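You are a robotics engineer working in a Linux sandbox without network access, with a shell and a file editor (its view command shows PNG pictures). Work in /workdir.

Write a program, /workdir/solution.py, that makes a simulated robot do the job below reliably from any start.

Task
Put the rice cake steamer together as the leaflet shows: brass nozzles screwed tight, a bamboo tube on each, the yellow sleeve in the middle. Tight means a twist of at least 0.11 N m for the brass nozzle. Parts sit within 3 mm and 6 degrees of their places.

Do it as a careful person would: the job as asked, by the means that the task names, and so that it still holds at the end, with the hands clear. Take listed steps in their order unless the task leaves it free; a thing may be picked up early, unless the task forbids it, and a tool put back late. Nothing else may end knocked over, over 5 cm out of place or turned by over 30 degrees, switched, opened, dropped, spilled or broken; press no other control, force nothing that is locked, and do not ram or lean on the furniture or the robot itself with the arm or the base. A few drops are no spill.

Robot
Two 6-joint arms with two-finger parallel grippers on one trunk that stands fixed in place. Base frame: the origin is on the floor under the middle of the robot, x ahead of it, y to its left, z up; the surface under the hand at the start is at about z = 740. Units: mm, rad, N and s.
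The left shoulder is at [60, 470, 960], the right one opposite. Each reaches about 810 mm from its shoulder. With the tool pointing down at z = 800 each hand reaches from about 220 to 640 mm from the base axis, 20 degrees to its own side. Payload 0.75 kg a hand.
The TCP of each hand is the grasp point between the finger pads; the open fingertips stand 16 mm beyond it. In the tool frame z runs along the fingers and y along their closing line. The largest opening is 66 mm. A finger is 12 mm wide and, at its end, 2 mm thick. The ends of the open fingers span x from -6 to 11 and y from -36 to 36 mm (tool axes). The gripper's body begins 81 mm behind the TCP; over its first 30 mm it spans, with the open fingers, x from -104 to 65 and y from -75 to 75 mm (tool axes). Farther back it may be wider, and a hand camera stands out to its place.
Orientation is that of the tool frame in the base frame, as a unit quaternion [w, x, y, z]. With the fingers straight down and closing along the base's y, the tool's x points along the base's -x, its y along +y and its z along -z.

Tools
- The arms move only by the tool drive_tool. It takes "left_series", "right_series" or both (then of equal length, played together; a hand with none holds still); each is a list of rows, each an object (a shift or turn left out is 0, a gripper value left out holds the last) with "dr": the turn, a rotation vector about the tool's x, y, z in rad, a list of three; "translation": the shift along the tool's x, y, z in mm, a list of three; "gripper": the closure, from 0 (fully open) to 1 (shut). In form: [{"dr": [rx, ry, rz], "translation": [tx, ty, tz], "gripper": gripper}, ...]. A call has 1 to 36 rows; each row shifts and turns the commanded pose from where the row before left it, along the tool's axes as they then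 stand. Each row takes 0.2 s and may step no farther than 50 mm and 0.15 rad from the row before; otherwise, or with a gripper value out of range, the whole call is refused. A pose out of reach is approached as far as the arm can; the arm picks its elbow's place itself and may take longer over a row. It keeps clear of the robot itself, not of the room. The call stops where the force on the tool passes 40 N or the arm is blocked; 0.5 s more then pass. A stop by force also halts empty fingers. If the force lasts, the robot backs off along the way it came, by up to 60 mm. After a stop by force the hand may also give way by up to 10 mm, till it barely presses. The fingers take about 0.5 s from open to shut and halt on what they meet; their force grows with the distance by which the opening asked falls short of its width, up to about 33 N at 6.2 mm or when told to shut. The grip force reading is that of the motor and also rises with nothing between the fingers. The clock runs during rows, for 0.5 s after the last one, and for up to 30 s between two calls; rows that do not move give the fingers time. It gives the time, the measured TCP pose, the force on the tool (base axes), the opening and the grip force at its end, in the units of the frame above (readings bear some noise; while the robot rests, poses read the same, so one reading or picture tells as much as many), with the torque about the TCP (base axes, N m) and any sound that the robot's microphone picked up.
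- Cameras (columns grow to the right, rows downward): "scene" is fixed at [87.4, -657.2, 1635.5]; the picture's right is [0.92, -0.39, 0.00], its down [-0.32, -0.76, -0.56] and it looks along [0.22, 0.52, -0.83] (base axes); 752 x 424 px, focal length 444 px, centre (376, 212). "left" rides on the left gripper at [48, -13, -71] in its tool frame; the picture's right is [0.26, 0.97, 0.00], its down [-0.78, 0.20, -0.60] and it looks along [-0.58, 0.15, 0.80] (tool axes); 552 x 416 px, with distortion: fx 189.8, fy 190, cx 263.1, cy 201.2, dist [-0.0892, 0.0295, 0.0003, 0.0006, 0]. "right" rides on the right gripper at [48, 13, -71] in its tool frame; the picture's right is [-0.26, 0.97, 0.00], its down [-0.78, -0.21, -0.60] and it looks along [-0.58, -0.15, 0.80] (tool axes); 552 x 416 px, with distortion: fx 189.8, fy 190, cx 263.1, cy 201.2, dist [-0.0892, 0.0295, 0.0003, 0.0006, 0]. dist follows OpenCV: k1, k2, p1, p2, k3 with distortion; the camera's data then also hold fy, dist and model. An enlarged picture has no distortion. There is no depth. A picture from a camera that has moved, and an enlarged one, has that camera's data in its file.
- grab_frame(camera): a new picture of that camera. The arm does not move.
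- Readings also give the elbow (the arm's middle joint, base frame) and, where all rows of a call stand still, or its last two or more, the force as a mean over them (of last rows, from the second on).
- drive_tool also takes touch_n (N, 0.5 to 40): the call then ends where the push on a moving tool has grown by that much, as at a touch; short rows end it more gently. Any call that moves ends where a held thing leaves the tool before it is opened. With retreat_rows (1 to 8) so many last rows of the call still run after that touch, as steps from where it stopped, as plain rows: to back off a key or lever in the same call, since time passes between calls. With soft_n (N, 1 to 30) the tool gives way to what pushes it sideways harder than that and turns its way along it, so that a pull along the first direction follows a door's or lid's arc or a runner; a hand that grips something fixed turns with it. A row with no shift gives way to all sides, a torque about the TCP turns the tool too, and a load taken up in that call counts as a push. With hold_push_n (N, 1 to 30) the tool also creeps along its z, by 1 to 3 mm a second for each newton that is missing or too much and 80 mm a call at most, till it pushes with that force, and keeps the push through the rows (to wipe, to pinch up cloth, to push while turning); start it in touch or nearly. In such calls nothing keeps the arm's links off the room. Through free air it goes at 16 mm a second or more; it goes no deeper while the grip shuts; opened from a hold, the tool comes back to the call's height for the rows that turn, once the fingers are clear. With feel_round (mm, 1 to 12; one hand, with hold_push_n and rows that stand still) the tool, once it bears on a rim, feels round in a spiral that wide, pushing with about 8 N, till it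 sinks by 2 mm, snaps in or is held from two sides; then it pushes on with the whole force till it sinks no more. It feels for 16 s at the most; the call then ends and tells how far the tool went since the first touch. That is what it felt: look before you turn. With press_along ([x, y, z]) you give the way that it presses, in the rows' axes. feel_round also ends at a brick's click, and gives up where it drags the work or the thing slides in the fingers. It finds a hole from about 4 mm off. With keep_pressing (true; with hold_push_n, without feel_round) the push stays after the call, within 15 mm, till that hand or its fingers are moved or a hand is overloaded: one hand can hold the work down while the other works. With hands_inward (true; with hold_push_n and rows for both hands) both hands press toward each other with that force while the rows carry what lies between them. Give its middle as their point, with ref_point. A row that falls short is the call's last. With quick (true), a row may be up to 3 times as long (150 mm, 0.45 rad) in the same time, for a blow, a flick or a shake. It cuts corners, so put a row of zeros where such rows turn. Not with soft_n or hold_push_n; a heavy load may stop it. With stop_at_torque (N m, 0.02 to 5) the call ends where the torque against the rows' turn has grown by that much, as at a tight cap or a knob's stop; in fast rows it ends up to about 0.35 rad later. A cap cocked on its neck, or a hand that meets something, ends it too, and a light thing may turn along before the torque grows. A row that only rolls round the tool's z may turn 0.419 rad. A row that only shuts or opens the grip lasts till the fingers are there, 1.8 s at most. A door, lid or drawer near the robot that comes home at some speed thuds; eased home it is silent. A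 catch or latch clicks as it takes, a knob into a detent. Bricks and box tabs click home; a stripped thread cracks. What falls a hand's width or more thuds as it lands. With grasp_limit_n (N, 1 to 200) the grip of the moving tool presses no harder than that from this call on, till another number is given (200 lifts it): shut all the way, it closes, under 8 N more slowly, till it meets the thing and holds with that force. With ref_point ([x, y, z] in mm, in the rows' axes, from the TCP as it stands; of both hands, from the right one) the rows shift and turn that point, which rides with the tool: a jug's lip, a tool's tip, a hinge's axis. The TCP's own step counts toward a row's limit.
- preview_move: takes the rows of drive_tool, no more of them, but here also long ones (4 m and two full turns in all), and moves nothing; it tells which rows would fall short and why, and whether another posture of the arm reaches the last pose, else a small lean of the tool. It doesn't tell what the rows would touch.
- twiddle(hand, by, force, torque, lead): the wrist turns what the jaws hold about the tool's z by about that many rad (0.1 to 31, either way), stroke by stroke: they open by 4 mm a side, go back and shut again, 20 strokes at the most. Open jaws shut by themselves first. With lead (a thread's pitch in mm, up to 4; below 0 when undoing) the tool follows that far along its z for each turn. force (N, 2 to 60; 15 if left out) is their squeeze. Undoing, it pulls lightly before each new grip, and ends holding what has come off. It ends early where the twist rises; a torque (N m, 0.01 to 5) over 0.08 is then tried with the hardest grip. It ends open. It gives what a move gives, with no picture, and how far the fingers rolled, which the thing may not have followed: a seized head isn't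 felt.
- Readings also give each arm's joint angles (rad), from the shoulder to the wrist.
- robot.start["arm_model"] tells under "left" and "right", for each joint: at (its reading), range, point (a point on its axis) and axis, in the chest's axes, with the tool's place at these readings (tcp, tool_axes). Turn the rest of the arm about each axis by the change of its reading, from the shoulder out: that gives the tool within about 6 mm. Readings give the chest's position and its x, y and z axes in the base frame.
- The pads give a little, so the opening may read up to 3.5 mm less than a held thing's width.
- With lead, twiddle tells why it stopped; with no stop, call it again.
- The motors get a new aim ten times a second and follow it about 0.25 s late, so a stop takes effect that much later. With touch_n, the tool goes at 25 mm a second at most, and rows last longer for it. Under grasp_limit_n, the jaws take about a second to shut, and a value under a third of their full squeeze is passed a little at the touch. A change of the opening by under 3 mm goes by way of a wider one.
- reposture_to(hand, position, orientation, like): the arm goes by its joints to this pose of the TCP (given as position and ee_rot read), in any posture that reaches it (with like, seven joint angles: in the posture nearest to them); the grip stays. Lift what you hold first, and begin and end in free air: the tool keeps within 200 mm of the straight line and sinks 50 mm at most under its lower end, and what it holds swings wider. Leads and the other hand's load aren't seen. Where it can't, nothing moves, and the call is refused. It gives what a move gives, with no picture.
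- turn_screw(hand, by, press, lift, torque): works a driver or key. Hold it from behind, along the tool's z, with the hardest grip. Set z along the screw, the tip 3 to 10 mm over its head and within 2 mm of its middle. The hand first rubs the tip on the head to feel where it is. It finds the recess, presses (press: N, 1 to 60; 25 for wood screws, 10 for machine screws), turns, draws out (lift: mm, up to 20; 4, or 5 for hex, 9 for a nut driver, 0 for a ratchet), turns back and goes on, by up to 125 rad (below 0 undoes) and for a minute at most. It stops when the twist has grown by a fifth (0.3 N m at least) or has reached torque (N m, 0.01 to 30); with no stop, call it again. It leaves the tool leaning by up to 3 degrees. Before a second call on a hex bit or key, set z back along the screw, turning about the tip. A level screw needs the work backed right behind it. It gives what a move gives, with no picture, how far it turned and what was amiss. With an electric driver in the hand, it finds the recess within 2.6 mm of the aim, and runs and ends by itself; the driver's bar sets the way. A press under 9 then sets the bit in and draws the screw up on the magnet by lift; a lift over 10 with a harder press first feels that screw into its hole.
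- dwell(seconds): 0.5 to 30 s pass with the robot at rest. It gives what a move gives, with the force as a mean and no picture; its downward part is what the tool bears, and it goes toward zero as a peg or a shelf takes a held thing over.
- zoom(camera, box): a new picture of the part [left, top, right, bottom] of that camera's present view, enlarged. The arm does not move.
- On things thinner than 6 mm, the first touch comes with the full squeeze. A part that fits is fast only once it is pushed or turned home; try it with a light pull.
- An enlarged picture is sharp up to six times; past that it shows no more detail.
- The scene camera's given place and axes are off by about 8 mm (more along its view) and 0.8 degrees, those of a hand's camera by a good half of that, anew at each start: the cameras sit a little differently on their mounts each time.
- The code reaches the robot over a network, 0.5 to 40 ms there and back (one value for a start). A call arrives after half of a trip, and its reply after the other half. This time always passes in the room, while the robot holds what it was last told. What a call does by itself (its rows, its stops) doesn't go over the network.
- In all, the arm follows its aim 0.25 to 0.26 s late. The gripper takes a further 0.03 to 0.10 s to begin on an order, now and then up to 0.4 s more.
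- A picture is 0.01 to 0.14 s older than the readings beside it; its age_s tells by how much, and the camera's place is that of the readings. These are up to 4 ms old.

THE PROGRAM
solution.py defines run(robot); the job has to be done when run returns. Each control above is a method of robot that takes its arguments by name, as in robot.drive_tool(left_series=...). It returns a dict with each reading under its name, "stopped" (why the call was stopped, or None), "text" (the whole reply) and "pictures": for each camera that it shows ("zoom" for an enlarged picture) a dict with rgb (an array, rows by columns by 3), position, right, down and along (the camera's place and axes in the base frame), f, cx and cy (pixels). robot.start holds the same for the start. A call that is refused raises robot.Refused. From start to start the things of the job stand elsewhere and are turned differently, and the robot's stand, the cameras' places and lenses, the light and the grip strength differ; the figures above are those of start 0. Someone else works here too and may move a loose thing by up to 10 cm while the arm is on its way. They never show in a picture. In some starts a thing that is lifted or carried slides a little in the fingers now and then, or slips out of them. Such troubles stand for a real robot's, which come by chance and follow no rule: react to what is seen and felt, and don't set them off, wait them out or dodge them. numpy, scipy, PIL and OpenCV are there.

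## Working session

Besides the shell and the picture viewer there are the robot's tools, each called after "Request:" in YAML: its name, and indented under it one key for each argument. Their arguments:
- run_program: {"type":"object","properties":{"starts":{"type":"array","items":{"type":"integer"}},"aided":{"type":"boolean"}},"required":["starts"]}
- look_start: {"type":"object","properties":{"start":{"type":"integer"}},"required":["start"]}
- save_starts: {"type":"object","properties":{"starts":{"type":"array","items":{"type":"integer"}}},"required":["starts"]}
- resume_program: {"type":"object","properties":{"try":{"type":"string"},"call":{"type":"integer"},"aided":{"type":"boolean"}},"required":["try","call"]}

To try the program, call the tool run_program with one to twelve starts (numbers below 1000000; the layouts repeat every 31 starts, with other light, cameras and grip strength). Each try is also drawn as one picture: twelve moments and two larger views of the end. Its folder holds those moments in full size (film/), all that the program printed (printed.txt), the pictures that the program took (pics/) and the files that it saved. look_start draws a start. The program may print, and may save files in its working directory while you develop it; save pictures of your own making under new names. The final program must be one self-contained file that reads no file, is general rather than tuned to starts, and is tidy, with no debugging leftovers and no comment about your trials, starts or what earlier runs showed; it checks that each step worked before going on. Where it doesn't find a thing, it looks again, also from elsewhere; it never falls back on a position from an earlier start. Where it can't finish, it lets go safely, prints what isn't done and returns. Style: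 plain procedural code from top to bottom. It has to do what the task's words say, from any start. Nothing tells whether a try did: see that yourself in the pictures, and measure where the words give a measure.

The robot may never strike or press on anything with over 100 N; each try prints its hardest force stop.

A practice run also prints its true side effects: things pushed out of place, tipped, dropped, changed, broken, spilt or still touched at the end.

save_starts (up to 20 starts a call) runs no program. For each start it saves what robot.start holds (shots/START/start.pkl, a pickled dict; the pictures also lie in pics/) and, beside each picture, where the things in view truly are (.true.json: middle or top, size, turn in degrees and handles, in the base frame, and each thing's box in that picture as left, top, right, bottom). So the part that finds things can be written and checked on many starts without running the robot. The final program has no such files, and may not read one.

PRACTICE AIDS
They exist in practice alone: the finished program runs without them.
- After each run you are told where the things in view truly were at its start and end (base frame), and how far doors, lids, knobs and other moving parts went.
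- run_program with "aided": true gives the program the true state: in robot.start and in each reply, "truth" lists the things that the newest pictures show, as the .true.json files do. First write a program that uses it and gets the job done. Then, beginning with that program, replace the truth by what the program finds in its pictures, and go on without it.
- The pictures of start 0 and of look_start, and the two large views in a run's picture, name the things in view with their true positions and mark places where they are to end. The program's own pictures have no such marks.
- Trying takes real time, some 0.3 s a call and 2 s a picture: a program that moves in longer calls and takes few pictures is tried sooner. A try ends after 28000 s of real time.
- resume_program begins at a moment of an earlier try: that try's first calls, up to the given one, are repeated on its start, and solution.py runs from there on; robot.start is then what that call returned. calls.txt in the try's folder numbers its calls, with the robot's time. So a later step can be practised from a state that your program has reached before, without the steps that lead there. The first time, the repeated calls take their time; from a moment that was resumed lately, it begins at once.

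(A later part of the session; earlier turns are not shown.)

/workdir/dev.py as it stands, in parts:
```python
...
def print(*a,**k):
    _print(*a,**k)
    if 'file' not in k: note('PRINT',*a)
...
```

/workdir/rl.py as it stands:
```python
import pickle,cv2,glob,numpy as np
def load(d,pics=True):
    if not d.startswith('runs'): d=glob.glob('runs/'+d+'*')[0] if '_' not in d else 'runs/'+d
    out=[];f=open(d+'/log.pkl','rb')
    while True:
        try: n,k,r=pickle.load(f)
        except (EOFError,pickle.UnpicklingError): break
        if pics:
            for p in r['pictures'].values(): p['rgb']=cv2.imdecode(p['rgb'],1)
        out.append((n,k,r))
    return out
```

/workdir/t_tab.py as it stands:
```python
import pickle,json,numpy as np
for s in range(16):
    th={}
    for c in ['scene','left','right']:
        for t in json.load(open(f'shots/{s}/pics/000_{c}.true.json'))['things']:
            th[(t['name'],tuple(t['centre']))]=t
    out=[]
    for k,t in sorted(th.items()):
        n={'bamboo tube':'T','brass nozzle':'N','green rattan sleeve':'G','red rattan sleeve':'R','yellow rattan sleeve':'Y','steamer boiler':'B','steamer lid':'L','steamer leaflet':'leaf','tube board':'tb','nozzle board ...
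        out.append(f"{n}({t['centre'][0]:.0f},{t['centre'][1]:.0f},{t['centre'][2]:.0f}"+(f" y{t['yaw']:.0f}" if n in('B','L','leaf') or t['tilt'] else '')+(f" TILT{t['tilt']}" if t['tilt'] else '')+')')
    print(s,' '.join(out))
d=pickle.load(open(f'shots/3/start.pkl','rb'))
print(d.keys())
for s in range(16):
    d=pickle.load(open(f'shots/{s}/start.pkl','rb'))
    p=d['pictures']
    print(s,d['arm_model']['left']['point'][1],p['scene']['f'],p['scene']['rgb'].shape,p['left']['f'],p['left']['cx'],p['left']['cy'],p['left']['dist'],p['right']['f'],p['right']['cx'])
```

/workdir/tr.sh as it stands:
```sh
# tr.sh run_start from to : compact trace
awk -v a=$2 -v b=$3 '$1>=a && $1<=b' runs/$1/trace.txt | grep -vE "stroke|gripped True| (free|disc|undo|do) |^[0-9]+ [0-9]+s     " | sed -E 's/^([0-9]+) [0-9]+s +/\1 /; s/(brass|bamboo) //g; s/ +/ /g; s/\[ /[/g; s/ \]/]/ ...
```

```bash
cd /workdir; sh tr.sh 023_start4 0 2000 | cut -c1-160
```

```text
63 SURVEY 0 [[-0.5,-0.4,0.3,1.6,-0.7,-2.6],[-0.2,0.0,-0.3,0.1,0.9,-1.3]]
63 STEP drawing the boiler within reach 
63 grasp right red sleeve lean 28 cost 2.2 [442.8 -95.1 740.] yaw-10 to [585. -255. 750.] yaw-10
68 meas red sleeve [442.6 -95.8 740.8] yaw-10 d [-0.3 -0.7 0.8] 0.79 TRUE [442,-94,767] 139 T0
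79 meas red sleeve [588. -253.7 769.5] z[-0.9 -0.2] yaw-9 d [0.2 -0.2 0.2] 0.66 TRUE [587,-252,795] 139 T1
89 lowered 1.4 in 9 [0.5 0.6 1.4] [-4.5,-2.4,9.4]
93 meas red sleeve [585. -254.1 751.6] yaw-0 d [-0.5 0.3 1.6] 0.72 TRUE [585,-252,777] 139 T0
93 STEP drawing the boiler within reach 
93 grasp right tube lean 35 cost 1.1 [463.6 -167. 740.] yaw-20 to [465. -225. 750.] yaw-30
99 meas tube [462.1 -166.7 741.] yaw-20 d [-1.6 0.3 1.] 0.65 TRUE [463,-166,795] 15 T0
108 meas tube [466.7 -225.6 767.5] z[1.8 -1.3] yaw-30 d [1.2 -0.6 0.9] 0.65 TRUE [467,-224,822] 6 T0
116 lowered 1.3 in 7 [2.3 0.9 1.3] [0.8,-1.1,10.2]
120 meas tube [467.3 -224.9 750.3] yaw0 d [-0.1 0.5 0.3] 0.60 TRUE [467,-224,805] 6 T0
120 STEP drawing the boiler within reach 
120 grasp left boiler lean 24 cost 2.4 [569.1 31.8 740.] yaw1 to 
126 meas boiler [569.4 32. 739.6] yaw1 d [0.3 0.1 -0.4] 0.66 TRUE [567,34,772] -179 T0
146 meas boiler [424. -36. 739.2] yaw-81 d [-0.4 0.6 -0.8] 0.61 TRUE [422,-33,772] 99 T0
146 STEP lid on 
146 grasp left lid lean 10 cost 1.1 [548.6 291.1 750.] yaw96 to [424. -36. 796.2] yaw99
150 meas lid [549.2 291.1 751.1] z[-0.2 -0.5] yaw96 d [0.7 0. 1.1] 0.80 TRUE [547,293,764] -84 T0
162 meas boiler [424.2 -36. 739.6] yaw-80 d [0.3 0. 0.4] 0.76 TRUE [422,-33,772] 99 T0
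166 meas lid [426.5 -36.6 822.5] z[0.2 0.1] yaw99 d [0.3 -0.4 0.7] 0.78 TRUE [425,-34,837] -81 T1
176 lowered -0.0 in 9 [0. 0.5 -0.] [-0.4,-0.7,2.1]
178 STEP checking the steamer lid 0.8
182 meas lid [422.2 -34.3 798.1] z[0.2 -0.3] yaw99 d [-1.5 1.7 1.6] 0.69 TRUE [422,-33,811] -81 T0
182 meas boiler [423.3 -34.9 740.] yaw99 d [1. -0.6 0.] 0.82 TRUE [422,-33,772] 99 T0
182 STEP nozzles on lid 0.0
182 grasp left nozzle lean 30 cost 3.0 [399.3 304.9 750.] yaw80 to [433.7 -103.4 813.5] yaw-60
187 meas nozzle [399.3 304.9 750.] yaw80 d [0. 0. 0.] 0.09 TRUE [481,322,767] -165 T0
187 PRINT While nozzles on: the nozzle isn't seen where it should be. Looking again.
252 SURVEY 1 [[-0.5,-0.4,0.3,1.6,-0.7,-2.6],[-0.2,0.0,-0.3,0.1,0.9,-1.3]]
252 STEP checking the steamer lid 1.8
256 meas lid [422.2 -34.4 797.9] z[0.1 -0.3] yaw99 d [-0.8 0.1 2.2] 0.68 TRUE [422,-33,811] -81 T0
256 meas boiler [423.7 -34.8 740.] yaw99 d [1.5 -0.4 -0.] 0.80 TRUE [422,-33,772] 99 T0
256 STEP nozzles on lid 0.0
256 grasp left nozzle lean 30 cost 3.0 [482.9 320.8 750.] yaw60 to [433.6 -103.4 813.5] yaw-60
261 meas nozzle [481.8 321.4 751.6] yaw60 d [-1.1 0.6 1.6] 0.88 TRUE [481,322,767] -165 T0
270 meas nozzle [435.3 -104.7 833.9] z[-0.1 0.3] yaw-60 d [0.3 -0.5 0.2] 0.76 TRUE [433,-102,851] 76 T0
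270 meas lid [422.9 -35.2 797.3] z[0.2 -0.3] yaw99 d [0.7 -0.8 0.3] 0.69 TRUE [422,-33,811] -81 T0
274 lowered -0.2 in 4 [0.1 0.2 -0.2] [8.9,-12.9,-1.4]
278 meas nozzle [434.6 -103.7 813.4] z[-0.1 -0.3] yaw-59 d [-0.2 0.6 0.2] 0.86 TRUE [433,-102,831] 78 T0
278 STEP screwing a nozzle tight lid 1.0
286 meas nozzle [432.3 -103.7 813.9] z[-0.2 0.1] yaw-59 d [-2.3 -0. 0.4] 0.89 TRUE [433,-102,831] 78 T0
308 meas nozzle [433.2 -102.9 812.5] z[-0.2 0.1] yaw-59 d [0.8 0.8 -1.4] 0.86 TRUE [434,-101,829] 137 T0
330 meas nozzle [433.5 -103.5 811.2] z[-0.1 0.] yaw-59 d [0.4 -0.6 -1.3] 0.87 TRUE [434,-102,828] -173 T0
356 meas nozzle [433.5 -104.6 809.7] z[-0.1 0.] yaw-59 d [-0. -1. -1.5] 0.88 TRUE [434,-103,827] -116 T0
384 meas nozzle [432.2 -105.1 808.6] z[-0.2 0.] yaw-59 d [-1.3 -0.5 -1.1] 0.87 TRUE [433,-103,826] 77 T0
512 meas nozzle [434. -104.3 808.8] z[-0.1 0.] yaw99 d [1.8 0.8 -0.2] 0.85 TRUE [433,-104,826] 77 T0
512 STEP nozzles on lid 0.0
512 grasp left nozzle lean 20 cost 1.5 [403.6 416.2 748.2] z[-2.7 23.6] yaw96 to [422.4 -35.2 813.5] yaw-30
519 meas nozzle [402.4 417.3 748.3] z[-2.9 22.5] yaw96 d [-1.2 1.1 0.1] 0.83 TRUE [401,425,764] 128 T23
529 meas nozzle [422.8 -36.6 832.9] z[0.1 0.6] yaw-29 d [0.1 0. 0.3] 0.76 TRUE [421,-35,851] 0 T1
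529 meas lid [423.5 -35.9 796.9] z[0.1 -0.2] yaw98 d [1.1 -0.7 -0.1] 0.79 TRUE [422,-34,811] -81 T0
540 lowered -0.3 in 10 [0.1 0.5 -0.3] [0.2,2.7,0.7]
544 meas nozzle [423.3 -35.4 813.6] z[-0.2 -0.2] yaw-31 d [-0.6 0.2 0.6] 0.83 TRUE [422,-34,831] -1 T0
544 STEP screwing a nozzle tight lid 2.7
552 meas nozzle [421.3 -35.6 813.8] z[-0.3 -0.] yaw-31 d [-2. -0.2 0.1] 0.90 TRUE [422,-34,831] -1 T0
574 meas nozzle [421.8 -36. 812.4] z[-0.2 0.1] yaw-31 d [0.5 -0.4 -1.4] 0.85 TRUE [422,-34,829] 50 T0
593 meas nozzle [422.1 -36.7 811.1] z[-0.1 0.] yaw-31 d [0.3 -0.7 -1.3] 0.86 TRUE [422,-35,828] 106 T0
619 meas nozzle [421.4 -37. 809.5] z[-0.3 0.1] yaw-31 d [-0.7 -0.3 -1.6] 0.86 TRUE [422,-35,826] 156 T0
645 meas nozzle [421.6 -37.6 808.4] z[-0.4 0.] yaw-31 d [0.3 -0.6 -1.1] 0.84 TRUE [422,-36,826] -1 T0
645 STEP nozzles on lid 0.0
645 grasp left nozzle lean 0 cost 0.7 [385. 135.8 745.9] z[-16.9 -1.2] yaw-47 to [411.1 31.7 813.5] yaw-30
653 meas nozzle [385.7 135.9 746.3] z[-16.3 -1.9] yaw-47 d [0.7 0.1 0.4] 0.86 TRUE [378,137,762] -132 T16
665 meas nozzle [412.7 31. 832.8] z[-0. 0.1] yaw-29 d [0.3 0. -0.7] 0.79 TRUE [411,33,850] -117 T0
665 meas lid [423.4 -36.8 796.9] z[0.1 -0.1] yaw98 d [1.7 0.7 -0.1] 0.70 TRUE [422,-36,811] -81 T0
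669 lowered -0.2 in 4 [-0.2 0.1 -0.2] [-7.4,9.2,-1.3]
673 meas nozzle [412.8 32.7 813.3] z[-0.1 -0.1] yaw-29 d [-0.1 0.1 0.] 0.85 TRUE [411,34,831] -117 T0
673 STEP screwing a nozzle tight lid 2.1
679 meas nozzle [410.9 32.8 813.7] z[-0.3 -0.2] yaw-29 d [-2. 0.1 0.4] 0.91 TRUE [411,34,831] -117 T0
696 meas nozzle [409. 33. 812.4] z[-0.4 -0.2] yaw-29 d [-1.8 0.2 -1.4] 0.89 TRUE [409,35,829] -67 T0
716 meas nozzle [408.3 32.8 810.9] z[-0.2 -0.2] yaw-29 d [-0.7 -0.2 -1.4] 0.88 TRUE [409,34,828] -16 T0
739 meas nozzle [407.5 33.8 809.4] z[-0.3 -0.2] yaw-29 d [-0.9 1. -1.6] 0.90 TRUE [408,35,826] 38 T0
766 meas nozzle [407. 34.2 808.6] z[-0.3 -0.] yaw-29 d [-0.5 0.3 -0.7] 0.91 TRUE [407,35,826] -116 T0
766 STEP tubes on lid 0.0
766 grasp right tube lean 35 cost 0.2 [676.3 -219.7 740.] yaw10 to [406.9 34.2 821.] yaw40
773 meas tube [675. -220. 741.9] yaw10 d [-1.3 -0.3 1.9] 0.66 TRUE [676,-218,795] 32 T0
785 meas tube [408.5 35.1 862.2] z[-0.5 -1.1] yaw39 d [0.9 1.1 0.5] 0.71 TRUE [408,35,916] 61 T1
785 meas nozzle [408.6 34.5 808.5] z[0.2 0.1] yaw98 d [1.7 0.3 -0.5] 0.74 TRUE [407,35,826] -116 T0
798 lowered 0.6 in 11 [0.9 -0.3 0.6] [-0.2,1.6,6.9]
802 meas tube [408.1 33.9 822.5] z[-0.4 -0.1] yaw40 d [-1.5 -1. 1.4] 0.67 TRUE [408,35,875] 62 T0
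802 STEP tubes on lid 0.0
802 grasp right tube lean 35 cost 0.2 [468.1 -224.3 750.] yaw-20 to [417.3 -35.1 821.] yaw20
808 meas tube [466.8 -225. 750.7] yaw-20 d [-1.3 -0.7 0.7] 0.62 TRUE [467,-224,805] 6 T0
816 meas tube [420. -33.5 862.] z[2.5 0.8] yaw19 d [-0. 0.2 0.4] 0.64 TRUE [420,-33,917] 47 T0
816 meas nozzle [419.8 -34.7 808.7] z[0.3 0.] yaw98 d [2.5 0.3 -0.3] 0.65 TRUE [419,-34,826] 0 T0
824 lowered 0.2 in 7 [-0.6 -0.2 0.2] [-1.4,-1.9,6.6]
828 meas tube [419.1 -35.2 822.4] z[-0.5 0.1] yaw19 d [-0.2 -0.2 1.6] 0.68 TRUE [419,-34,875] 47 T0
828 STEP tubes on lid 0.0
828 grasp right tube lean 35 cost 0.1 [480.2 -315.5 750.] yaw110 to [427.6 -104.3 821.] yaw120
834 meas tube [480.1 -314.4 750.4] yaw110 d [-0.1 1.1 0.4] 0.59 TRUE [480,-314,805] -79 T0
843 meas tube [429.7 -104.5 862.1] z[0.8 -0.4] yaw120 d [1.1 -2.3 0.8] 0.64 TRUE [429,-104,917] -63 T0
843 meas nozzle [431.1 -103.3 809.] z[-0. 0.1] yaw98 d [3.5 1. -0.] 0.83 TRUE [431,-103,826] 78 T0
855 lowered -0.5 in 11 [-0.3 -0.2 -0.5] [2.5,0.9,3.5]
859 meas tube [431. -104.5 822.9] z[-0.1 -0.6] yaw119 d [-0.4 -1. 2.4] 0.70 TRUE [430,-103,875] -63 T0
859 STEP sleeves on lid 0.0
859 grasp right red sleeve lean 40 cost 1.1 [585.8 -253.9 750.] yaw-40 to [406.9 34.2 821.] yaw0
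865 meas red sleeve [585.6 -254.6 751.7] yaw-40 d [-0.3 -0.7 1.7] 0.68 TRUE [585,-252,777] 139 T0
874 meas red sleeve [408.1 34.4 943.5] z[0.2 0.1] yaw0 d [0.4 -0.1 0.3] 0.72 TRUE [407,35,971] 179 T0
874 meas tube [408.5 34.1 822.9] z[-0.3 0.4] yaw40 d [0.4 0.2 0.3] 0.74 TRUE [408,35,875] 62 T0
889 lowered -0.7 in 15 [-0.3 -0. -0.7] [5.0,10.8,0.2]
893 meas red sleeve [406.9 34.2 820.5] z[0.1 0.2] yaw0 d [-0.1 -0.2 -0.2] 0.78 TRUE [406,36,848] 179 T0
893 STEP sleeves on lid 0.0
893 grasp right green sleeve lean 50 cost 1.1 [493. -440.2 740.] yaw80 to [427.6 -104.3 821.] yaw110
899 meas green sleeve [492.7 -440.1 742.] yaw80 d [-0.3 0.1 2.] 0.73 TRUE [493,-439,767] 95 T0
907 meas green sleeve [428.6 -103.6 951.4] z[-0.2 -1.8] yaw110 d [0.1 0.5 0.5] 0.86 TRUE [429,-104,977] 125 T1
907 meas tube [431. -105.3 823.7] z[-0.1 -0.2] yaw119 d [-0.1 -0.8 0.8] 0.71 TRUE [430,-103,875] -63 T0
924 lowered -0.2 in 16 [-0.2 -1. -0.2] [-2.4,-1.2,5.0]
928 meas green sleeve [428.9 -105.5 821.6] z[-0.4 1.3] yaw109 d [0.3 -0.5 -0.] 0.74 TRUE [429,-104,848] 125 T0
928 STEP sleeves on lid 0.0
928 grasp right yellow sleeve lean 50 cost 1.6 [379.8 -270.8 740.] yaw-40 to [417.3 -35.1 821.] yaw10
934 meas yellow sleeve [378.8 -272.5 740.7] yaw-40 d [-0.9 -1.7 0.7] 0.71 TRUE [379,-270,767] 83 T0
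943 meas yellow sleeve [419.8 -34.2 948.8] z[-1.7 -0.6] yaw9 d [0.7 -0.2 0.] 0.89 TRUE [419,-33,975] 132 T1
943 meas tube [418.7 -35.4 822.9] z[-0.7 0.1] yaw19 d [-0.5 -0.1 0.4] 0.64 TRUE [419,-34,875] 47 T0
960 lowered -0.1 in 16 [0.8 -0.4 -0.1] [0.7,2.1,2.9]
964 meas yellow sleeve [417.4 -35.2 820.8] z[0.1 0.2] yaw9 d [-0.3 0.2 -0.6] 0.74 TRUE [417,-34,848] 132 T0
964 STEP checking the steamer lid 0.0
970 meas lid [419.1 -34.3 797.5] z[0.2 -0.3] yaw99 d [1.8 0.8 0.5] 0.73 TRUE [419,-34,811] -80 T0
970 meas boiler [419.6 -36. 740.] yaw99 d [0.5 -1.8 -0.] 0.77 TRUE [419,-34,772] 100 T0
970 meas red sleeve [407.4 33.6 821.7] z[0.9 -0.5] yaw99 d [-0.3 -1.2 0.7] 0.65 TRUE [406,35,848] 179 T0
970 meas green sleeve [429.3 -104.7 820.2] z[-0.5 0.] yaw99 d [-1.3 -1.4 -0.8] 0.63 TRUE [429,-104,848] 125 T0
970 meas yellow sleeve [418.6 -36.1 821.6] z[0.1 -0.7] yaw99 d [-0.5 -1.9 0.6] 0.63 TRUE [417,-34,848] 132 T0
970 meas tube [430.2 -104.1 820.9] z[-0.9 0.3] yaw99 d [-0.4 -0.7 -0.1] 0.58 TRUE [430,-103,875] -66 T0
970 meas tube [406.5 33.9 822.1] z[-0.8 0.4] yaw99 d [-1.1 -0.8 1.1] 0.62 TRUE [406,35,875] 62 T0
970 meas tube [418.5 -34.4 821.7] z[-1. 0.5] yaw99 d [-0.6 -0.1 0.7] 0.58 TRUE [418,-34,875] 48 T0
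970 STEP None lid 0.0
971 PRINT The steamer is put together.
971 PRINT time 1188 MB 248
```

```bash
cd /workdir; awk '$1>=278 && $1<=515' runs/023_start4/trace.txt | cut -c1-220; echo; sh tr.sh 023_start9 0 2000 | grep -B4 -A2 PRINT | cut -c1-170
```

```text
278 409s   meas brass nozzle [ 434.6 -103.7  813.4] z[-0.1 -0.3] yaw-59.5 d [-0.2  0.6  0.2] 0.86 TRUE [433, -102, 831] 78 T0
278 409s STEP screwing a nozzle tight cpu 56 lid 1.0
286 427s   meas brass nozzle [ 432.3 -103.7  813.9] z[-0.2  0.1] yaw-59.5 d [-2.3 -0.   0.4] 0.89 TRUE [433, -102, 831] 78 T0
303 445s   stroke right 0.86 idle 0.05 [ 0.02  0.04 -0.02  0.   -0.04  0.01  0.01] [0.1 0.3 0.4] 16.6 31.3
308 452s   meas brass nozzle [ 433.2 -102.9  812.5] z[-0.2  0.1] yaw-59.5 d [ 0.8  0.8 -1.4] 0.86 TRUE [434, -101, 829] 137 T0
325 469s   stroke right 1.72 idle -0.00 [0.05 0.07 0.04 0.01 0.04 0.02 0.05] [ 0.7 -0.3 -1.5] 17.2 30.3
330 476s   meas brass nozzle [ 433.5 -103.5  811.2] z[-0.1  0. ] yaw-59.5 d [ 0.4 -0.6 -1.3] 0.87 TRUE [434, -102, 828] -173 T0
351 496s   stroke right 2.58 idle 0.00 [0.04 0.05 0.06 0.05 0.01 0.03 0.04 0.02 0.06 0.04 0.04] [ 0.8 -0.8 -1.7] 16.4 31.1
356 503s   meas brass nozzle [ 433.5 -104.6  809.7] z[-0.1  0. ] yaw-59.5 d [-0.  -1.  -1.5] 0.88 TRUE [434, -103, 827] -116 T0
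379 525s   stroke right 3.14 idle 0.02 [0.01 0.05 0.01 0.08 0.05 0.06 0.02 0.04 0.08 0.16 0.11 0.15 0.23] [ 1.3 -0.1  0.4] 17.0 31.4
384 531s   meas brass nozzle [ 432.2 -105.1  808.6] z[-0.2  0. ] yaw-59.5 d [-1.3 -0.5 -1.1] 0.87 TRUE [433, -103, 826] 77 T0
400 546s free [ 0.03  0.01 -0.03  0.02  0.02 -0.06 -0.   -0.01 -0.06 -0.03 -0.06] (77.0, -81.0)
402 548s disc 38.0 30.5 (77.0, -81.0)
434 563s undo -0.16/77 -0.19/78 -0.20/79 -0.20/80 -0.18/82 -0.20/83 -0.16/84 -0.15/85 -0.13/89 -0.11/94 -0.12/97 -0.08/102 -0.06/106 -0.07/110 -0.08/114 -0.05/118
508 600s do 0.02/117/-81.0 -0.00/116/-81.0 0.00/114/-81.0 0.03/113/-81.0 0.05/112/-81.0 0.06/110/-81.0 0.05/109/-81.0 0.06/108/-81.0 0.06/106/-81.0 0.06/105/-81.0 0.03/103/-81.0 0.07/102/-81.0 0.05/101/-81.0 0.06/100/-81
512 603s   meas brass nozzle [ 434.  -104.3  808.8] z[-0.1  0. ] yaw99.5 d [ 1.8  0.8 -0.2] 0.85 TRUE [433, -104, 826] 77 T0
512 603s STEP putting the nozzles on cpu 59 lid 0.0
512 603s  grasp left brass nozzle lean 20 cost 1.5 [403.6 416.2 748.2] z[-2.7 23.6] yaw96.6 to [422.4 -35.2 813.5] z[0. 0.] yaw-30.0

439 meas nozzle [423.1 -42.8 809.4] z[-0. -0.1] yaw111 d [1.5 1.6 0.4] 0.88 TRUE [421,-45,826] -99 T0
439 STEP nozzles on lid 0.0
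439 grasp left nozzle lean 0 cost 0.3 [389.3 314.8 750.2] yaw-80 to [397.5 22.3 813.5] yaw-110
446 meas nozzle [389.3 314.8 750.2] yaw-80 d [0. 0. 0.] 0.04 TRUE [393,382,767] -10 T0
446 PRINT While nozzles on: the nozzle isn't seen where it should be. Looking again.
511 SURVEY 1 [[-0.2,-0.0,-0.3,-0.2,0.9,5.3],[0.4,0.3,-0.8,-0.7,0.1,7.4]]
511 STEP checking the steamer lid 2.1
--
827 meas tube [398.8 22.6 861.1] z[0. -0.1] yaw110 d [-0. -0.7 -0.2] 0.72 TRUE [398,22,913] -14 T0
827 meas nozzle [398.1 22. 809.3] z[-0.2 0.2] yaw110 d [0.2 -0.5 0.3] 0.72 TRUE [397,20,826] -50 T0
841 lowered 1.7 in 14 [1.1 -1.6 1.7] [-2.1,-4.9,7.0]
845 meas tube [399.3 20.6 824.2] yaw109 d [0.1 -3. 1.3] 0.78 TRUE [398,20,875] -14 T0
845 PRINT While tubes on: the tube doesn't sit on its stud. Looking again.
912 SURVEY 2 [[-0.2,-0.0,-0.3,-0.2,0.9,5.3],[0.4,0.3,-0.8,-0.7,0.1,7.4]]
912 STEP checking the steamer lid 2.7
--
1023 meas tube [373.8 87.1 823.] z[1. 0.] yaw110 d [-1. -0.1 0.8] 0.69 TRUE [374,86,875] -88 T0
1042 lowered -0.3 in 19 [0.8 -1.2 -0.3] [-2.2,-9.1,2.5]
1046 meas red sleeve [372.9 86.7 822.5] z[0.2 -0.] yaw10 d [-0.3 0.3 -0.6] 0.76 TRUE [371,85,848] -34 T0
1046 STEP sleeves on lid 0.0
1046 PRINT While sleeves on: no hand gets at the yellow sleeve. Looking again.
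1111 SURVEY 3 [[-0.2,-0.0,-0.3,-0.2,0.9,5.3],[0.4,0.3,-0.8,-0.7,0.1,7.4]]
1111 STEP checking the steamer lid 2.8
--
1228 meas tube [423.8 -45.3 821.1] z[-0.1 0.8] yaw110 d [0.3 -1.4 0.1] 0.51 TRUE [421,-47,875] -27 T0
1228 meas tube [373.2 87.1 821.3] z[-0.3 0.3] yaw110 d [-0.4 0.2 0.3] 0.54 TRUE [372,85,875] -85 T0
1228 meas tube [397.9 21.4 821.4] z[-0. 0.2] yaw110 d [-0.7 -0. 0.4] 0.54 TRUE [397,19,875] -15 T0
1228 STEP None lid 0.0
1229 PRINT The steamer is put together.
1229 PRINT time 1500 MB 247
```

```bash
cd /workdir; sh tr.sh 023_start6 0 2000 | grep -B6 -A1 PRINT | cut -c1-170; echo ======; sh tr.sh 023_start8 0 2000 | grep -B5 -A1 PRINT | cut -c1-170
```

```text
475 meas nozzle [389.7 35.5 809.3] z[-0.4 -0.1] yaw-100 d [-1.1 1.6 -1.2] 0.85 TRUE [387,35,826] 39 T0
505 meas nozzle [390.7 34.9 808.4] z[-0.4 -0.1] yaw-100 d [1. -0.6 -0.9] 0.86 TRUE [388,35,826] -125 T0
505 STEP nozzles on lid 0.0
505 grasp left nozzle lean 10 cost 1.1 [275.7 407.8 740.] yaw120 to [389.7 104.9 813.5] yaw100
511 meas nozzle [274.2 407.7 740.4] yaw120 d [-1.5 -0. 0.4] 0.87 TRUE [275,409,757] -169 T0
517 EVENT stopped in row 9 (left hand): the held thing left the tool; the commanded pose is now the measured one None
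517 PRINT While nozzles on: the left arm was stopped. Looking again.
581 SURVEY 1 [[-1.7,-0.5,0.4,4.0,-0.5,0.8],[0.3,0.1,-0.3,-0.3,-1.6,-2.9]]
--
769 meas nozzle [392.6 35.5 809.5] z[0. 0.4] yaw90 d [0.5 1.4 0.5] 0.80 TRUE [389,34,826] -126 T0
780 lowered 5.8 in 10 [0.8 -1.4 5.8] [-1.6,-3.4,2.2]
784 meas tube [393.1 34. 861.2] z[-0.2 1.4] yaw120 d [0.6 -1.5 -0.4] 0.66 TRUE [387,37,914] -84 T4
784 meas nozzle [392.9 35.3 809.7] z[0.1 0.7] yaw90 d [0.2 -0.2 0.3] 0.75 TRUE [389,34,826] -126 T0
800 lowered 1.5 in 16 [0.4 -0.6 1.5] [-5.3,-7.3,4.6]
804 meas tube [393.4 34.1 824.3] z[0.5 -0.5] yaw119 d [0.2 -2.1 1.1] 0.70 TRUE [389,34,875] -84 T0
804 PRINT While tubes on: the tube doesn't sit on its stud. Looking again.
871 SURVEY 2 [[-1.7,-0.5,0.4,4.0,-0.5,0.8],[0.3,0.1,-0.3,-0.3,-1.6,-2.9]]
--
1071 meas green sleeve [390.9 -35.8 820.6] z[-0.5 0.2] yaw89 d [0.4 -0.8 -0.4] 0.52 TRUE [386,-37,848] -94 T0
1071 meas yellow sleeve [388.9 34.6 821.1] z[0.1 0.1] yaw89 d [-1.7 -0.4 0.1] 0.63 TRUE [386,34,848] 115 T0
1071 meas tube [390.8 -35.8 820.8] z[0.1 -0.4] yaw89 d [0.4 -0.8 -0.2] 0.53 TRUE [387,-37,875] -141 T0
1071 meas tube [389.2 104.3 821.6] z[-0.4 0.3] yaw89 d [-1.5 -0.7 0.6] 0.59 TRUE [387,104,875] 54 T0
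1071 meas tube [390.7 34.7 820.7] z[0.2 -0.5] yaw89 d [0.1 -0.3 -0.3] 0.53 TRUE [387,34,875] -84 T0
1071 STEP None lid 0.0
1072 PRINT The steamer is put together.
1072 PRINT time 1304 MB 247
======
63 SURVEY 0 [[-2.4,0.0,-1.3,7.7,-0.4,1.5],[-0.5,-0.3,0.0,-0.9,-0.8,2.5]]
63 PRINT While finding the things: the lid isn't found. Looking again.
125 SURVEY 1 [[-2.4,0.0,-1.3,7.7,-0.4,1.5],[-0.5,-0.3,0.0,-0.9,-0.8,2.5]]
--
771 meas tube [404.1 -254.7 752.1] yaw-67 d [-0.3 0.1 0.2] 0.61 TRUE [398,-249,805] -26 T0
779 meas tube [354.9 38.4 860.6] z[-0.3 -0.6] yaw0 d [-0.3 1.2 0.4] 0.75 TRUE [346,42,913] 40 T0
779 meas nozzle [361.5 40.8 808.6] z[-0.6 0.2] yaw118 d [7.1 4.1 -0.4] 0.78 TRUE [351,45,826] -158 T0
794 lowered 1.6 in 14 [1. 0.6 1.6] [-3.1,-1.9,9.8]
798 meas tube [359.7 41.2 823.3] z[-0.1 -0.3] yaw-0 d [-2.7 -0.3 1.1] 0.68 TRUE [351,45,875] 39 T0
798 PRINT While tubes on: the tube doesn't sit on its stud. Looking again.
864 SURVEY 2 [[-2.4,0.0,-1.3,7.7,-0.4,1.5],[-0.5,-0.3,0.0,-0.9,-0.8,2.5]]
--
873 meas tube [308.3 -346.9 752.2] yaw120 d [0.7 -0.4 2.2] 0.65 TRUE [304,-342,805] 53 T0
882 meas tube [392.7 -20. 859.6] z[-0.1 -0.7] yaw109 d [-0.3 1.3 0.2] 0.64 TRUE [384,-15,912] 42 T0
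882 meas nozzle [391.5 -20.3 809.1] z[-0.2 0.1] yaw117 d [0.1 1. 0.1] 0.77 TRUE [383,-17,826] 74 T0
893 lowered 2.2 in 11 [1.1 -1.2 2.2] [2.6,2.0,9.9]
897 meas tube [392.1 -22.1 824.1] z[0. -0.5] yaw109 d [-0.1 -3.3 0.8] 0.69 TRUE [384,-16,875] 41 T0
897 PRINT While tubes on: the tube doesn't sit on its stud. Looking again.
963 SURVEY 3 [[-2.4,0.0,-1.3,7.7,-0.4,1.5],[-0.5,-0.3,0.0,-0.9,-0.8,2.5]]
--
1106 meas boiler [391.7 -20.8 740.] yaw117 d [0.3 0.9 0.] 0.74 TRUE [384,-17,772] -62 T0
1106 meas red sleeve [359.9 40.8 820.7] z[-0.5 -0.2] yaw117 d [0.6 0.2 -0.3] 0.46 TRUE [351,45,848] -179 T0
1106 meas green sleeve [423.9 -83.6 821.6] z[0.1 0.9] yaw117 d [0.4 0.3 0.6] 0.71 TRUE [416,-80,848] 115 T0
1106 meas yellow sleeve [389.9 -21.1 821.6] z[-0.5 1.2] yaw117 d [-1.6 0.6 0.6] 0.71 TRUE [382,-17,848] -134 T0
1106 meas tube [391.4 -21.7 821.] yaw117 d [0. 0. 0.] 0.41 TRUE [383,-17,875] 42 T0
1106 PRINT While checking the steamer: the tube isn't seen where it should be. Looking again.
1171 SURVEY 4 [[-2.4,0.0,-1.3,7.7,-0.4,1.5],[-0.5,-0.3,0.0,-0.9,-0.8,2.5]]
1171 PRINT While checking the steamer: the tube isn't found. Looking again.
1234 SURVEY 5 [[-2.4,0.0,-1.3,7.7,-0.4,1.5],[-0.5,-0.3,0.0,-0.9,-0.8,2.5]]
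1234 PRINT While checking the steamer: the yellow sleeve isn't found. Looking again.
1296 SURVEY 6 [[-2.4,0.0,-1.3,7.7,-0.4,1.5],[-0.5,-0.3,0.0,-0.9,-0.8,2.5]]
1296 PRINT While checking the steamer: the yellow sleeve isn't found. Looking again.
1358 SURVEY 7 [[-2.4,0.0,-1.3,7.7,-0.4,1.5],[-0.5,-0.3,0.0,-0.9,-0.8,2.5]]
1358 PRINT While checking the steamer: the yellow sleeve isn't found. Looking again.
1420 SURVEY 8 [[-2.4,0.0,-1.3,7.7,-0.4,1.5],[-0.5,-0.3,0.0,-0.9,-0.8,2.5]]
1420 PRINT While checking the steamer: the lid isn't found. Looking again.
1482 SURVEY 9 [[-2.4,0.0,-1.3,7.7,-0.4,1.5],[-0.5,-0.3,0.0,-0.9,-0.8,2.5]]
1482 PRINT While checking the steamer: the tube isn't found. Looking again.
1482 PRINT Not done: checking the steamer,and what follows it in the leaflet.
1482 PRINT time 1965 MB 246
```

```bash
cd /workdir; sh tr.sh 023_start10 0 3000 | grep -E "PRINT|STEP|SURVEY|grasp|EVENT|lowered" | cut -c1-130 | head -120
```

```text
63 SURVEY 0 [[-0.3,-0.3,0.2,-0.7,0.1,-0.3],[-0.1,-0.1,-0.3,1.7,-1.1,-1.4]]
63 STEP lid on 
63 grasp left lid lean 20 cost 1.5 [433. 299.3 750.] yaw80 to [442.8 -36.2 797.] yaw94
93 lowered 11.7 in 10 [-0.5 -1.3 11.7] [-6.6,8.5,-1.1]
115 lowered 1.4 in 14 [-0.5 -1.4 1.4] [-2.9,4.6,10.7]
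117 STEP checking the steamer lid 1.9
121 STEP nozzles on lid 0.0
121 grasp right nozzle lean 10 cost 0.6 [331.1 23.1 740.] yaw20 to [449.9 -105.8 813.5] yaw0
150 lowered -0.5 in 12 [-0.4 0. -0.5] [-3.1,-2.7,1.9]
154 STEP screwing a nozzle tight lid 1.7
391 STEP nozzles on lid 0.0
391 grasp left nozzle lean 20 cost 1.4 [305.7 101.8 740.] yaw-130 to [441.7 -35.2 813.5] yaw-70
417 lowered 1.1 in 8 [0.3 0.3 1.1] [-2.2,2.8,7.3]
421 STEP screwing a nozzle tight lid 5.7
520 STEP nozzles on lid 0.0
520 grasp left nozzle lean 0 cost 0.8 [314.4 332.7 750.] yaw10 to [440. 36. 813.5] yaw-10
549 lowered 3.8 in 11 [0.2 -0.3 3.8] [-8.3,10.1,-1.4]
561 lowered 0.6 in 7 [0.2 -0.3 0.6] [10.1,-10.4,-1.3]
565 STEP screwing a nozzle tight lid 3.2
662 STEP tubes on lid 0.0
662 grasp right tube lean 35 cost 0.3 [360.8 -228.5 750.] yaw-60 to [440.9 34. 821.] yaw10
687 lowered 0.2 in 10 [0.3 -0.2 0.2] [0.8,3.5,6.2]
691 STEP tubes on lid 0.0
691 grasp right tube lean 35 cost 0.3 [457.3 -438.1 740.] yaw100 to [444.7 -35.9 821.] yaw110
724 lowered -0.7 in 13 [0.2 -0.4 -0.7] [3.9,0.8,5.7]
728 STEP tubes on lid 0.0
728 grasp right tube lean 35 cost 0.4 [308.2 -429.6 740.] yaw110 to [448.4 -105.8 821.] yaw100
757 lowered -0.1 in 13 [0.2 0.3 -0.1] [1.1,0.7,2.2]
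761 STEP sleeves on lid 0.0
761 grasp right green sleeve lean 40 cost 1.0 [286.1 -118.8 740.] yaw130 to [448.4 -105.8 821.] yaw100
793 lowered -0.3 in 14 [0.7 0.8 -0.3] [1.7,0.6,4.1]
797 STEP sleeves on lid 0.0
797 grasp right red sleeve lean 50 cost 1.7 [266.6 -238.3 750.] yaw-40 to [440.9 34. 821.] yaw0
805 PRINT While sleeves on: the right arm fell short. Looking again.
870 SURVEY 1 [[-0.3,-0.3,0.2,-0.7,0.1,-0.3],[-0.1,-0.1,-0.3,1.7,-1.1,-1.4]]
870 STEP checking the steamer lid 2.4
874 STEP sleeves on lid 0.0
874 grasp right green sleeve lean 60 cost 1.1 [448.1 -106.1 822.4] z[0.5 0.5] yaw125 to [448.4 -105.4 821.] yaw120
902 lowered -0.7 in 13 [0.6 0.1 -0.7] [-8.4,-3.7,4.4]
906 STEP sleeves on lid 0.0
906 grasp right red sleeve lean 50 cost 1.3 [266.7 -238. 750.] yaw-40 to [442. 34.4 821.] yaw0
915 PRINT While sleeves on: the right arm fell short. Looking again.
981 SURVEY 2 [[-0.3,-0.3,0.2,-0.7,0.1,-0.3],[-0.1,-0.1,-0.3,1.7,-1.1,-1.4]]
981 STEP checking the steamer lid 2.0
985 STEP sleeves on lid 0.0
985 grasp right red sleeve lean 50 cost 1.3 [266.8 -238.3 750.] yaw-40 to [441.9 34.5 821.] yaw0
994 PRINT While sleeves on: the right arm fell short. Looking again.
1059 SURVEY 3 [[-0.3,-0.3,0.2,-0.7,0.1,-0.3],[-0.1,-0.1,-0.3,1.7,-1.1,-1.4]]
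1059 STEP checking the steamer lid 3.0
1063 STEP sleeves on lid 0.0
1063 grasp right yellow sleeve lean 50 cost 1.6 [429. -349.7 750.] yaw-60 to [444.4 -35.8 821.] yaw0
1096 lowered -1.2 in 18 [-1. -0.5 -1.2] [-1.0,-4.6,1.5]
1100 STEP sleeves on lid 0.0
1100 grasp right red sleeve lean 50 cost 1.7 [266.7 -238.1 750.] yaw-40 to [441. 34.1 821.] yaw0
1108 PRINT While sleeves on: the right arm fell short. Looking again.
1173 SURVEY 4 [[-0.3,-0.3,0.2,-0.7,0.1,-0.3],[-0.1,-0.1,-0.3,1.7,-1.1,-1.4]]
1173 STEP checking the steamer lid 2.2
1177 STEP sleeves on lid 0.0
1177 grasp right red sleeve lean 50 cost 1.3 [266.9 -238.3 750.] yaw-40 to [441.9 34.3 821.] yaw0
1186 PRINT While sleeves on: the right arm fell short. Looking again.
1251 SURVEY 5 [[-0.3,-0.3,0.2,-0.7,0.1,-0.3],[-0.1,-0.1,-0.3,1.7,-1.1,-1.4]]
1251 STEP checking the steamer lid 3.0
1255 STEP sleeves on lid 0.0
1255 grasp right red sleeve lean 50 cost 1.2 [266.8 -238. 750.] yaw-40 to [442.2 34.7 821.] yaw0
1264 PRINT While sleeves on: the right arm fell short. Looking again.
1329 SURVEY 6 [[-0.3,-0.3,0.2,-0.7,0.1,-0.3],[-0.1,-0.1,-0.3,1.7,-1.1,-1.4]]
1329 STEP checking the steamer lid 2.0
1333 STEP sleeves on lid 0.0
1333 grasp right red sleeve lean 50 cost 1.3 [266.8 -238.3 750.] yaw-40 to [441.3 34.5 821.] yaw0
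1341 PRINT While sleeves on: the right arm fell short. Looking again.
1407 SURVEY 7 [[-0.3,-0.3,0.2,-0.7,0.1,-0.3],[-0.1,-0.1,-0.3,1.7,-1.1,-1.4]]
1407 STEP checking the steamer lid 3.7
1413 STEP tubes on lid 0.0
1413 grasp right tube lean 35 cost 0.0 [448.5 -104.8 821.3] z[-0.4 -0.2] yaw21 to [446.8 -105.4 821.] yaw20
1429 PRINT While tubes on: the nozzle isn't seen where it should be. Looking again.
1438 lowered 0.6 in 6 [-1.7 -0.1 0.6] [1.2,2.0,-5.1]
1500 SURVEY 8 [[-0.3,-0.3,0.2,-0.7,0.1,-0.3],[-0.1,-0.1,-0.3,1.7,-1.1,-1.4]]
1500 STEP checking the steamer lid 3.6
1505 PRINT While checking the steamer: the boiler isn't seen where it should be. Looking again.
1570 SURVEY 9 [[-0.3,-0.3,0.2,-0.7,0.1,-0.3],[-0.1,-0.1,-0.3,1.7,-1.1,-1.4]]
1570 STEP checking the steamer lid 2.9
1574 STEP tubes on lid 0.0
1574 grasp right tube lean 55 cost 6.2 [380.4 -195.2 765.] z[-22.9 52.2] yaw-6 to [448. -105. 821.] yaw120
1591 PRINT While tubes on: the nozzle isn't seen where it should be. Looking again.
1600 lowered -2.8 in 6 [-0.1 1.1 -2.8] [2.3,7.9,-2.2]
1603 PRINT Not done: tubes on,and what follows it in the leaflet.
1603 PRINT time 2091 MB 249
```

```bash
cd /workdir; for s in 023_start4 023_start6 023_start9 023_start8 023_start10 023_start0 023_start1 023_start5 021_start2 021_start3 021_start10; do echo $s $(stat -c %y runs/$s/ck63.pkl 2>/dev/null | cut -c12-19) $(stat -c %y runs/$s/trace.txt | cut -c12-19) $(tail -1 runs/$s/trace.txt); done; ls runs/023_start4 | grep -vE "^(ck|d0)" ; python t_tab.py 2>/dev/null | head -40 | cut -c1-220
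```

```text
023_start4 22:59:12 23:24:14 971 1188s PRINT time 1188 cpu 73 MB 248
023_start6 22:59:45 23:27:38 1072 1304s PRINT time 1304 cpu 88 MB 247
023_start9 22:59:24 23:31:53 1229 1500s PRINT time 1500 cpu 95 MB 247
023_start8 23:39:47 1482 1965s PRINT time 1965 cpu 150 MB 246
023_start10 22:59:43 23:42:52 1603 2091s PRINT time 2091 cpu 137 MB 249
023_start0 22:58:45 23:33:01 1469 1653s PRINT time 1653 cpu 77 MB 235
023_start1 22:59:45 00:41:23 4213 4716s PRINT time 4716 cpu 202 MB 249
023_start5 22:59:46 23:41:07 1564 2076s PRINT time 2076 cpu 168 MB 248
021_start2 21:22:37 21:40:29 762 969s PRINT time 969 cpu 77 MB 233
021_start3 21:22:33 21:45:04 984 1268s PRINT time 1268 cpu 77 MB 236
021_start10 21:22:29 21:26:55 197 272s PRINT time 272 cpu 57 MB 240
calls.txt
film
film.png
log.pkl
pics
printed.txt
solution.py
trace.txt
0 T(255,-321,795) T(352,-229,795) T(584,-67,795) N(313,54,767) N(323,243,767) N(332,350,757) G(360,-456,777) nb(428,168,756) R(263,-498,767) B(482,-120,772 y-92) L(468,167,764 y-91) tb(391,-428,756) Y(347,-390,777)
1 T(388,-288,805) T(501,-90,754 y-156 TILT90) T(591,-113,795) N(309,190,757) N(313,265,757) N(331,467,763 y-163 TILT20) G(329,-208,767) nb(464,329,756) R(439,-155,777) B(476,26,772 y-8) leaf(771,2,873 y-102) L(504,327,76
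2 T(307,-293,805) T(359,-148,805) T(476,-253,805) N(273,273,757) N(332,418,767) N(586,182,757) G(555,-220,767) nb(445,366,756) R(316,-223,777) B(451,20,772 y-32) L(485,368,764 y-87) tb(403,-242,756) Y(373,-407,767)
3 T(311,-167,805) T(538,-207,795) T(588,50,795) N(315,-97,757) N(329,24,757) N(359,354,767) G(470,-411,767) nb(465,320,756) R(281,-303,767) B(439,24,772 y-94) leaf(750,19,873 y-82) L(505,319,764 y-91) tb(410,-255,756) Y(
4 T(463,-166,795) T(480,-314,805) T(676,-218,795) N(378,137,762 y-132 TILT16) N(398,306,767) N(401,425,764 y128 TILT23) G(493,-439,767) R(442,-94,767) B(567,34,772 y-179) L(547,293,764 y-84) tb(510,-305,756) Y(379,-270,7
5 T(325,-100,795) T(371,-172,805) T(450,28,795) N(313,243,762 y77 TILT18) N(347,509,757) N(392,50,757) G(453,-298,777) nb(471,349,756) R(435,-445,759 y173 TILT90) B(568,14,772 y-88) L(516,410,764 y-90) tb(466,-273,756) Y
6 T(273,-15,795) T(452,-335,795) T(535,-234,795) N(275,409,757) N(288,106,757) N(301,286,767) G(395,-359,767) R(492,-121,777) B(436,77,772 y-85) L(383,534,761 y175 TILT6) tb(410,-205,756) Y(576,-90,767)
7 T(313,-108,795) T(377,-123,805) T(510,-323,795) N(329,247,757) N(342,541,767) N(393,456,767) G(422,-202,777) R(418,-12,767) B(594,137,772 y-91) L(517,443,764 y-84) tb(444,-141,756) Y(352,161,767)
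8 T(304,-342,805) T(339,-505,754 y-180 TILT90) T(396,28,795) N(312,318,763 y179 TILT21) N(348,259,767) N(374,166,767) G(347,-143,767) nb(455,307,756) R(552,-231,767) B(504,-15,772 y-85) L(494,313,764 y-81) tb(397,-324,75
9 T(401,-326,805) T(413,-158,805) T(461,-242,805) N(323,376,757) N(337,228,757) N(416,157,757) G(424,-99,767) nb(485,339,756) R(601,-278,767) B(571,13,772 y-98) L(525,339,764 y-91) tb(460,-255,756) Y(333,-102,759 y-151 T
10 T(302,-432,795) T(356,-232,805) T(451,-442,795) N(303,99,757) N(314,330,767) N(328,20,757) G(282,-122,767) nb(393,303,756) R(262,-241,777) B(441,-40,772 y-86) leaf(689,23,873 y-79) L(432,296,764 y-100) tb(360,-305,756
11 T(316,-185,795) T(396,-312,805) T(398,-262,805) N(358,149,767) N(415,267,767) N(452,366,763 y14 TILT21) G(427,-373,777) nb(491,202,756) R(318,-354,767) B(506,-101,772 y24) L(530,192,764 y-104) tb(455,-346,756) Y(588,-
12 T(296,-139,795) T(309,37,795) T(556,-295,795) N(270,409,757) N(362,-97,757) N(362,435,757) G(286,-438,767) nb(419,267,756) R(437,-447,767) B(499,-30,772 y-93) leaf(733,-84,873 y-90) L(459,266,764 y-91) tb(410,-305,756
13 T(332,-100,795) T(449,-273,805) T(589,-294,795) N(326,125,757) N(392,257,767) N(415,6,757) G(532,-453,777) nb(497,219,756) R(586,-362,767) B(513,-132,772 y-11) L(536,211,764 y-101) tb(456,-354,756) Y(353,-431,777)
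14 T(353,-292,795) T(356,-138,805) T(631,102,795) N(322,562,757) N(391,223,757) N(442,114,757) G(502,-89,777) nb(492,457,756) R(313,-59,767) B(540,125,772 y-90) leaf(802,88,873 y-80) L(532,459,764 y-88) tb(455,-159,756) 
15 T(447,-345,805) T(533,-421,805) T(620,-245,795) N(325,227,762 y-83 TILT15) N(396,339,767) N(412,-123,757) G(392,-204,767) nb(478,233,756) R(352,-436,777) B(505,-13,772 y-4) L(517,223,764 y-105) tb(460,-355,756) Y(595,
dict_keys(['stopped', 'text', 'time', 'left_position', 'left_ee_rot', 'left_wrist_force', 'left_torque', 'left_opening', 'left_grasp_force', 'left_joint angles', 'left_elbow', 'right_position', 'right_ee_rot', 'right_wri
0 [60.0, 470.0, 0.0] 444.3 (424, 752, 3) 189.8 263.1 201.2 [-0.0892  0.0295  0.0003  0.0006  0.    ] 189.8 263.1
1 [60.0, 470.0, 0.0] 582.5 (424, 752, 3) 189.8 263.1 201.2 [-0.0892  0.0295  0.0003  0.0006  0.    ] 189.8 263.1
2 [60.0, 470.0, 0.0] 582.5 (424, 752, 3) 189.8 263.1 201.2 [-0.0892  0.0295  0.0003  0.0006  0.    ] 189.8 263.1
3 [60.0, 470.0, 0.0] 582.5 (424, 752, 3) 189.8 263.1 201.2 [-0.0892  0.0295  0.0003  0.0006  0.    ] 189.8 263.1
4 [60.0, 470.0, 0.0] 544.3 (424, 752, 3) 189.8 263.1 201.2 [-0.0892  0.0295  0.0003  0.0006  0.    ] 189.8 263.1
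5 [60.0, 470.0, 0.0] 582.5 (424, 752, 3) 189.8 263.1 201.2 [-0.0892  0.0295  0.0003  0.0006  0.    ] 189.8 263.1
6 [60.0, 470.0, 0.0] 378.0 (424, 752, 3) 189.8 263.1 201.2 [-0.0892  0.0295  0.0003  0.0006  0.    ] 189.8 263.1
7 [60.0, 470.0, 0.0] 502.6 (424, 752, 3) 189.8 263.1 201.2 [-0.0892  0.0295  0.0003  0.0006  0.    ] 189.8 263.1
8 [60.0, 470.0, 0.0] 430.7 (424, 752, 3) 189.8 263.1 201.2 [-0.0892  0.0295  0.0003  0.0006  0.    ] 189.8 263.1
9 [60.0, 470.0, 0.0] 582.5 (424, 752, 3) 189.8 263.1 201.2 [-0.0892  0.0295  0.0003  0.0006  0.    ] 189.8 263.1
10 [60.0, 470.0, 0.0] 582.5 (424, 752, 3) 189.8 263.1 201.2 [-0.0892  0.0295  0.0003  0.0006  0.    ] 189.8 263.1
11 [60.0, 470.0, 0.0] 468.0 (424, 752, 3) 189.8 263.1 201.2 [-0.0892  0.0295  0.0003  0.0006  0.    ] 189.8 263.1
12 [60.0, 470.0, 0.0] 413.8 (424, 752, 3) 189.8 263.1 201.2 [-0.0892  0.0295  0.0003  0.0006  0.    ] 189.8 263.1
13 [60.0, 470.0, 0.0] 527.1 (424, 752, 3) 189.8 263.1 201.2 [-0.0892  0.0295  0.0003  0.0006  0.    ] 189.8 263.1
14 [60.0, 470.0, 0.0] 582.5 (424, 752, 3) 189.8 263.1 201.2 [-0.0892  0.0295  0.0003  0.0006  0.    ] 189.8 263.1
15 [60.0, 470.0, 0.0] 576.4 (424, 752, 3) 189.8 263.1 201.2 [-0.0892  0.0295  0.0003  0.0006  0.    ] 189.8 263.1
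```

```bash
cd /workdir; python - <<'E'
from rl import load
L=load('023_start10',False)
for i in range(803,806):
    print(i,L[i][0],L[i][2]['text'][:600]);print()
E
ls runs/023_start10/film | head -20
```

```text
803 zoom 2.04 times; it has an f, cx and cy of its own

804 drive_tool time: 904.2
left_position: [246.2, 468.1, 1049.1]
left_ee_rot: [0.015, 0.0, 1.0, -0.014]
left_wrist_force: [0.1, -0.6, 0.1]
left_torque: [0.02, 0.0, 0.0]
left_opening: 33.9
left_grasp_force: 0.1
left_joint angles: [-0.019, -0.599, 0.0, 2.145, 0.028, 1.566, -0.021]
left_elbow: [-59.9, 467.0, 1242.7]
right_position: [266.1, -237.8, 807.2]
right_ee_rot: [0.413, 0.299, 0.847, -0.15]
right_wrist_force: [0.4, -3.2, 6.5]
right_torque: [-0.12, 0.33, -0.05]
right_opening: 62.2
right_grasp_force: 0.0
right_joint angles: [1.323, 0.51, 0.0, 2.129, -0.88, 1.185, 2.642]
right_elbow: [109.4, -278.8, 1191.6]


805 drive_tool time: 904.9
left_position: [246.2, 468.1, 1049.1]
left_ee_rot: [0.015, 0.0, 1.0, -0.014]
left_wrist_force: [0.2, 0.6, 0.2]
left_torque: [-0.03, -0.01, 0.01]
left_opening: 33.9
left_grasp_force: 0.0
left_joint angles: [-0.019, -0.599, 0.0, 2.145, 0.028, 1.566, -0.021]
left_elbow: [-59.9, 467.0, 1242.7]
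right_position: [266.3, -237.7, 807.2]
right_ee_rot: [0.413, 0.299, 0.847, -0.15]
right_wrist_force: [0.9, -4.1, 5.7]
right_torque: [-0.14, 0.26, -0.02]
right_opening: 62.2
right_grasp_force: 0.0
right_joint angles: [1.323, 0.51, 0.0, 2.129, -0.88, 1.185, 2.642]
right_elbow: [109.4, -278.8, 1191.

00_0s.png
01_54s.png
02_137s.png
03_215s.png
04_328s.png
05_507s.png
06_771s.png
07_951s.png
08_1177s.png
09_1452s.png
10_1789s.png
11_2091s.png
```

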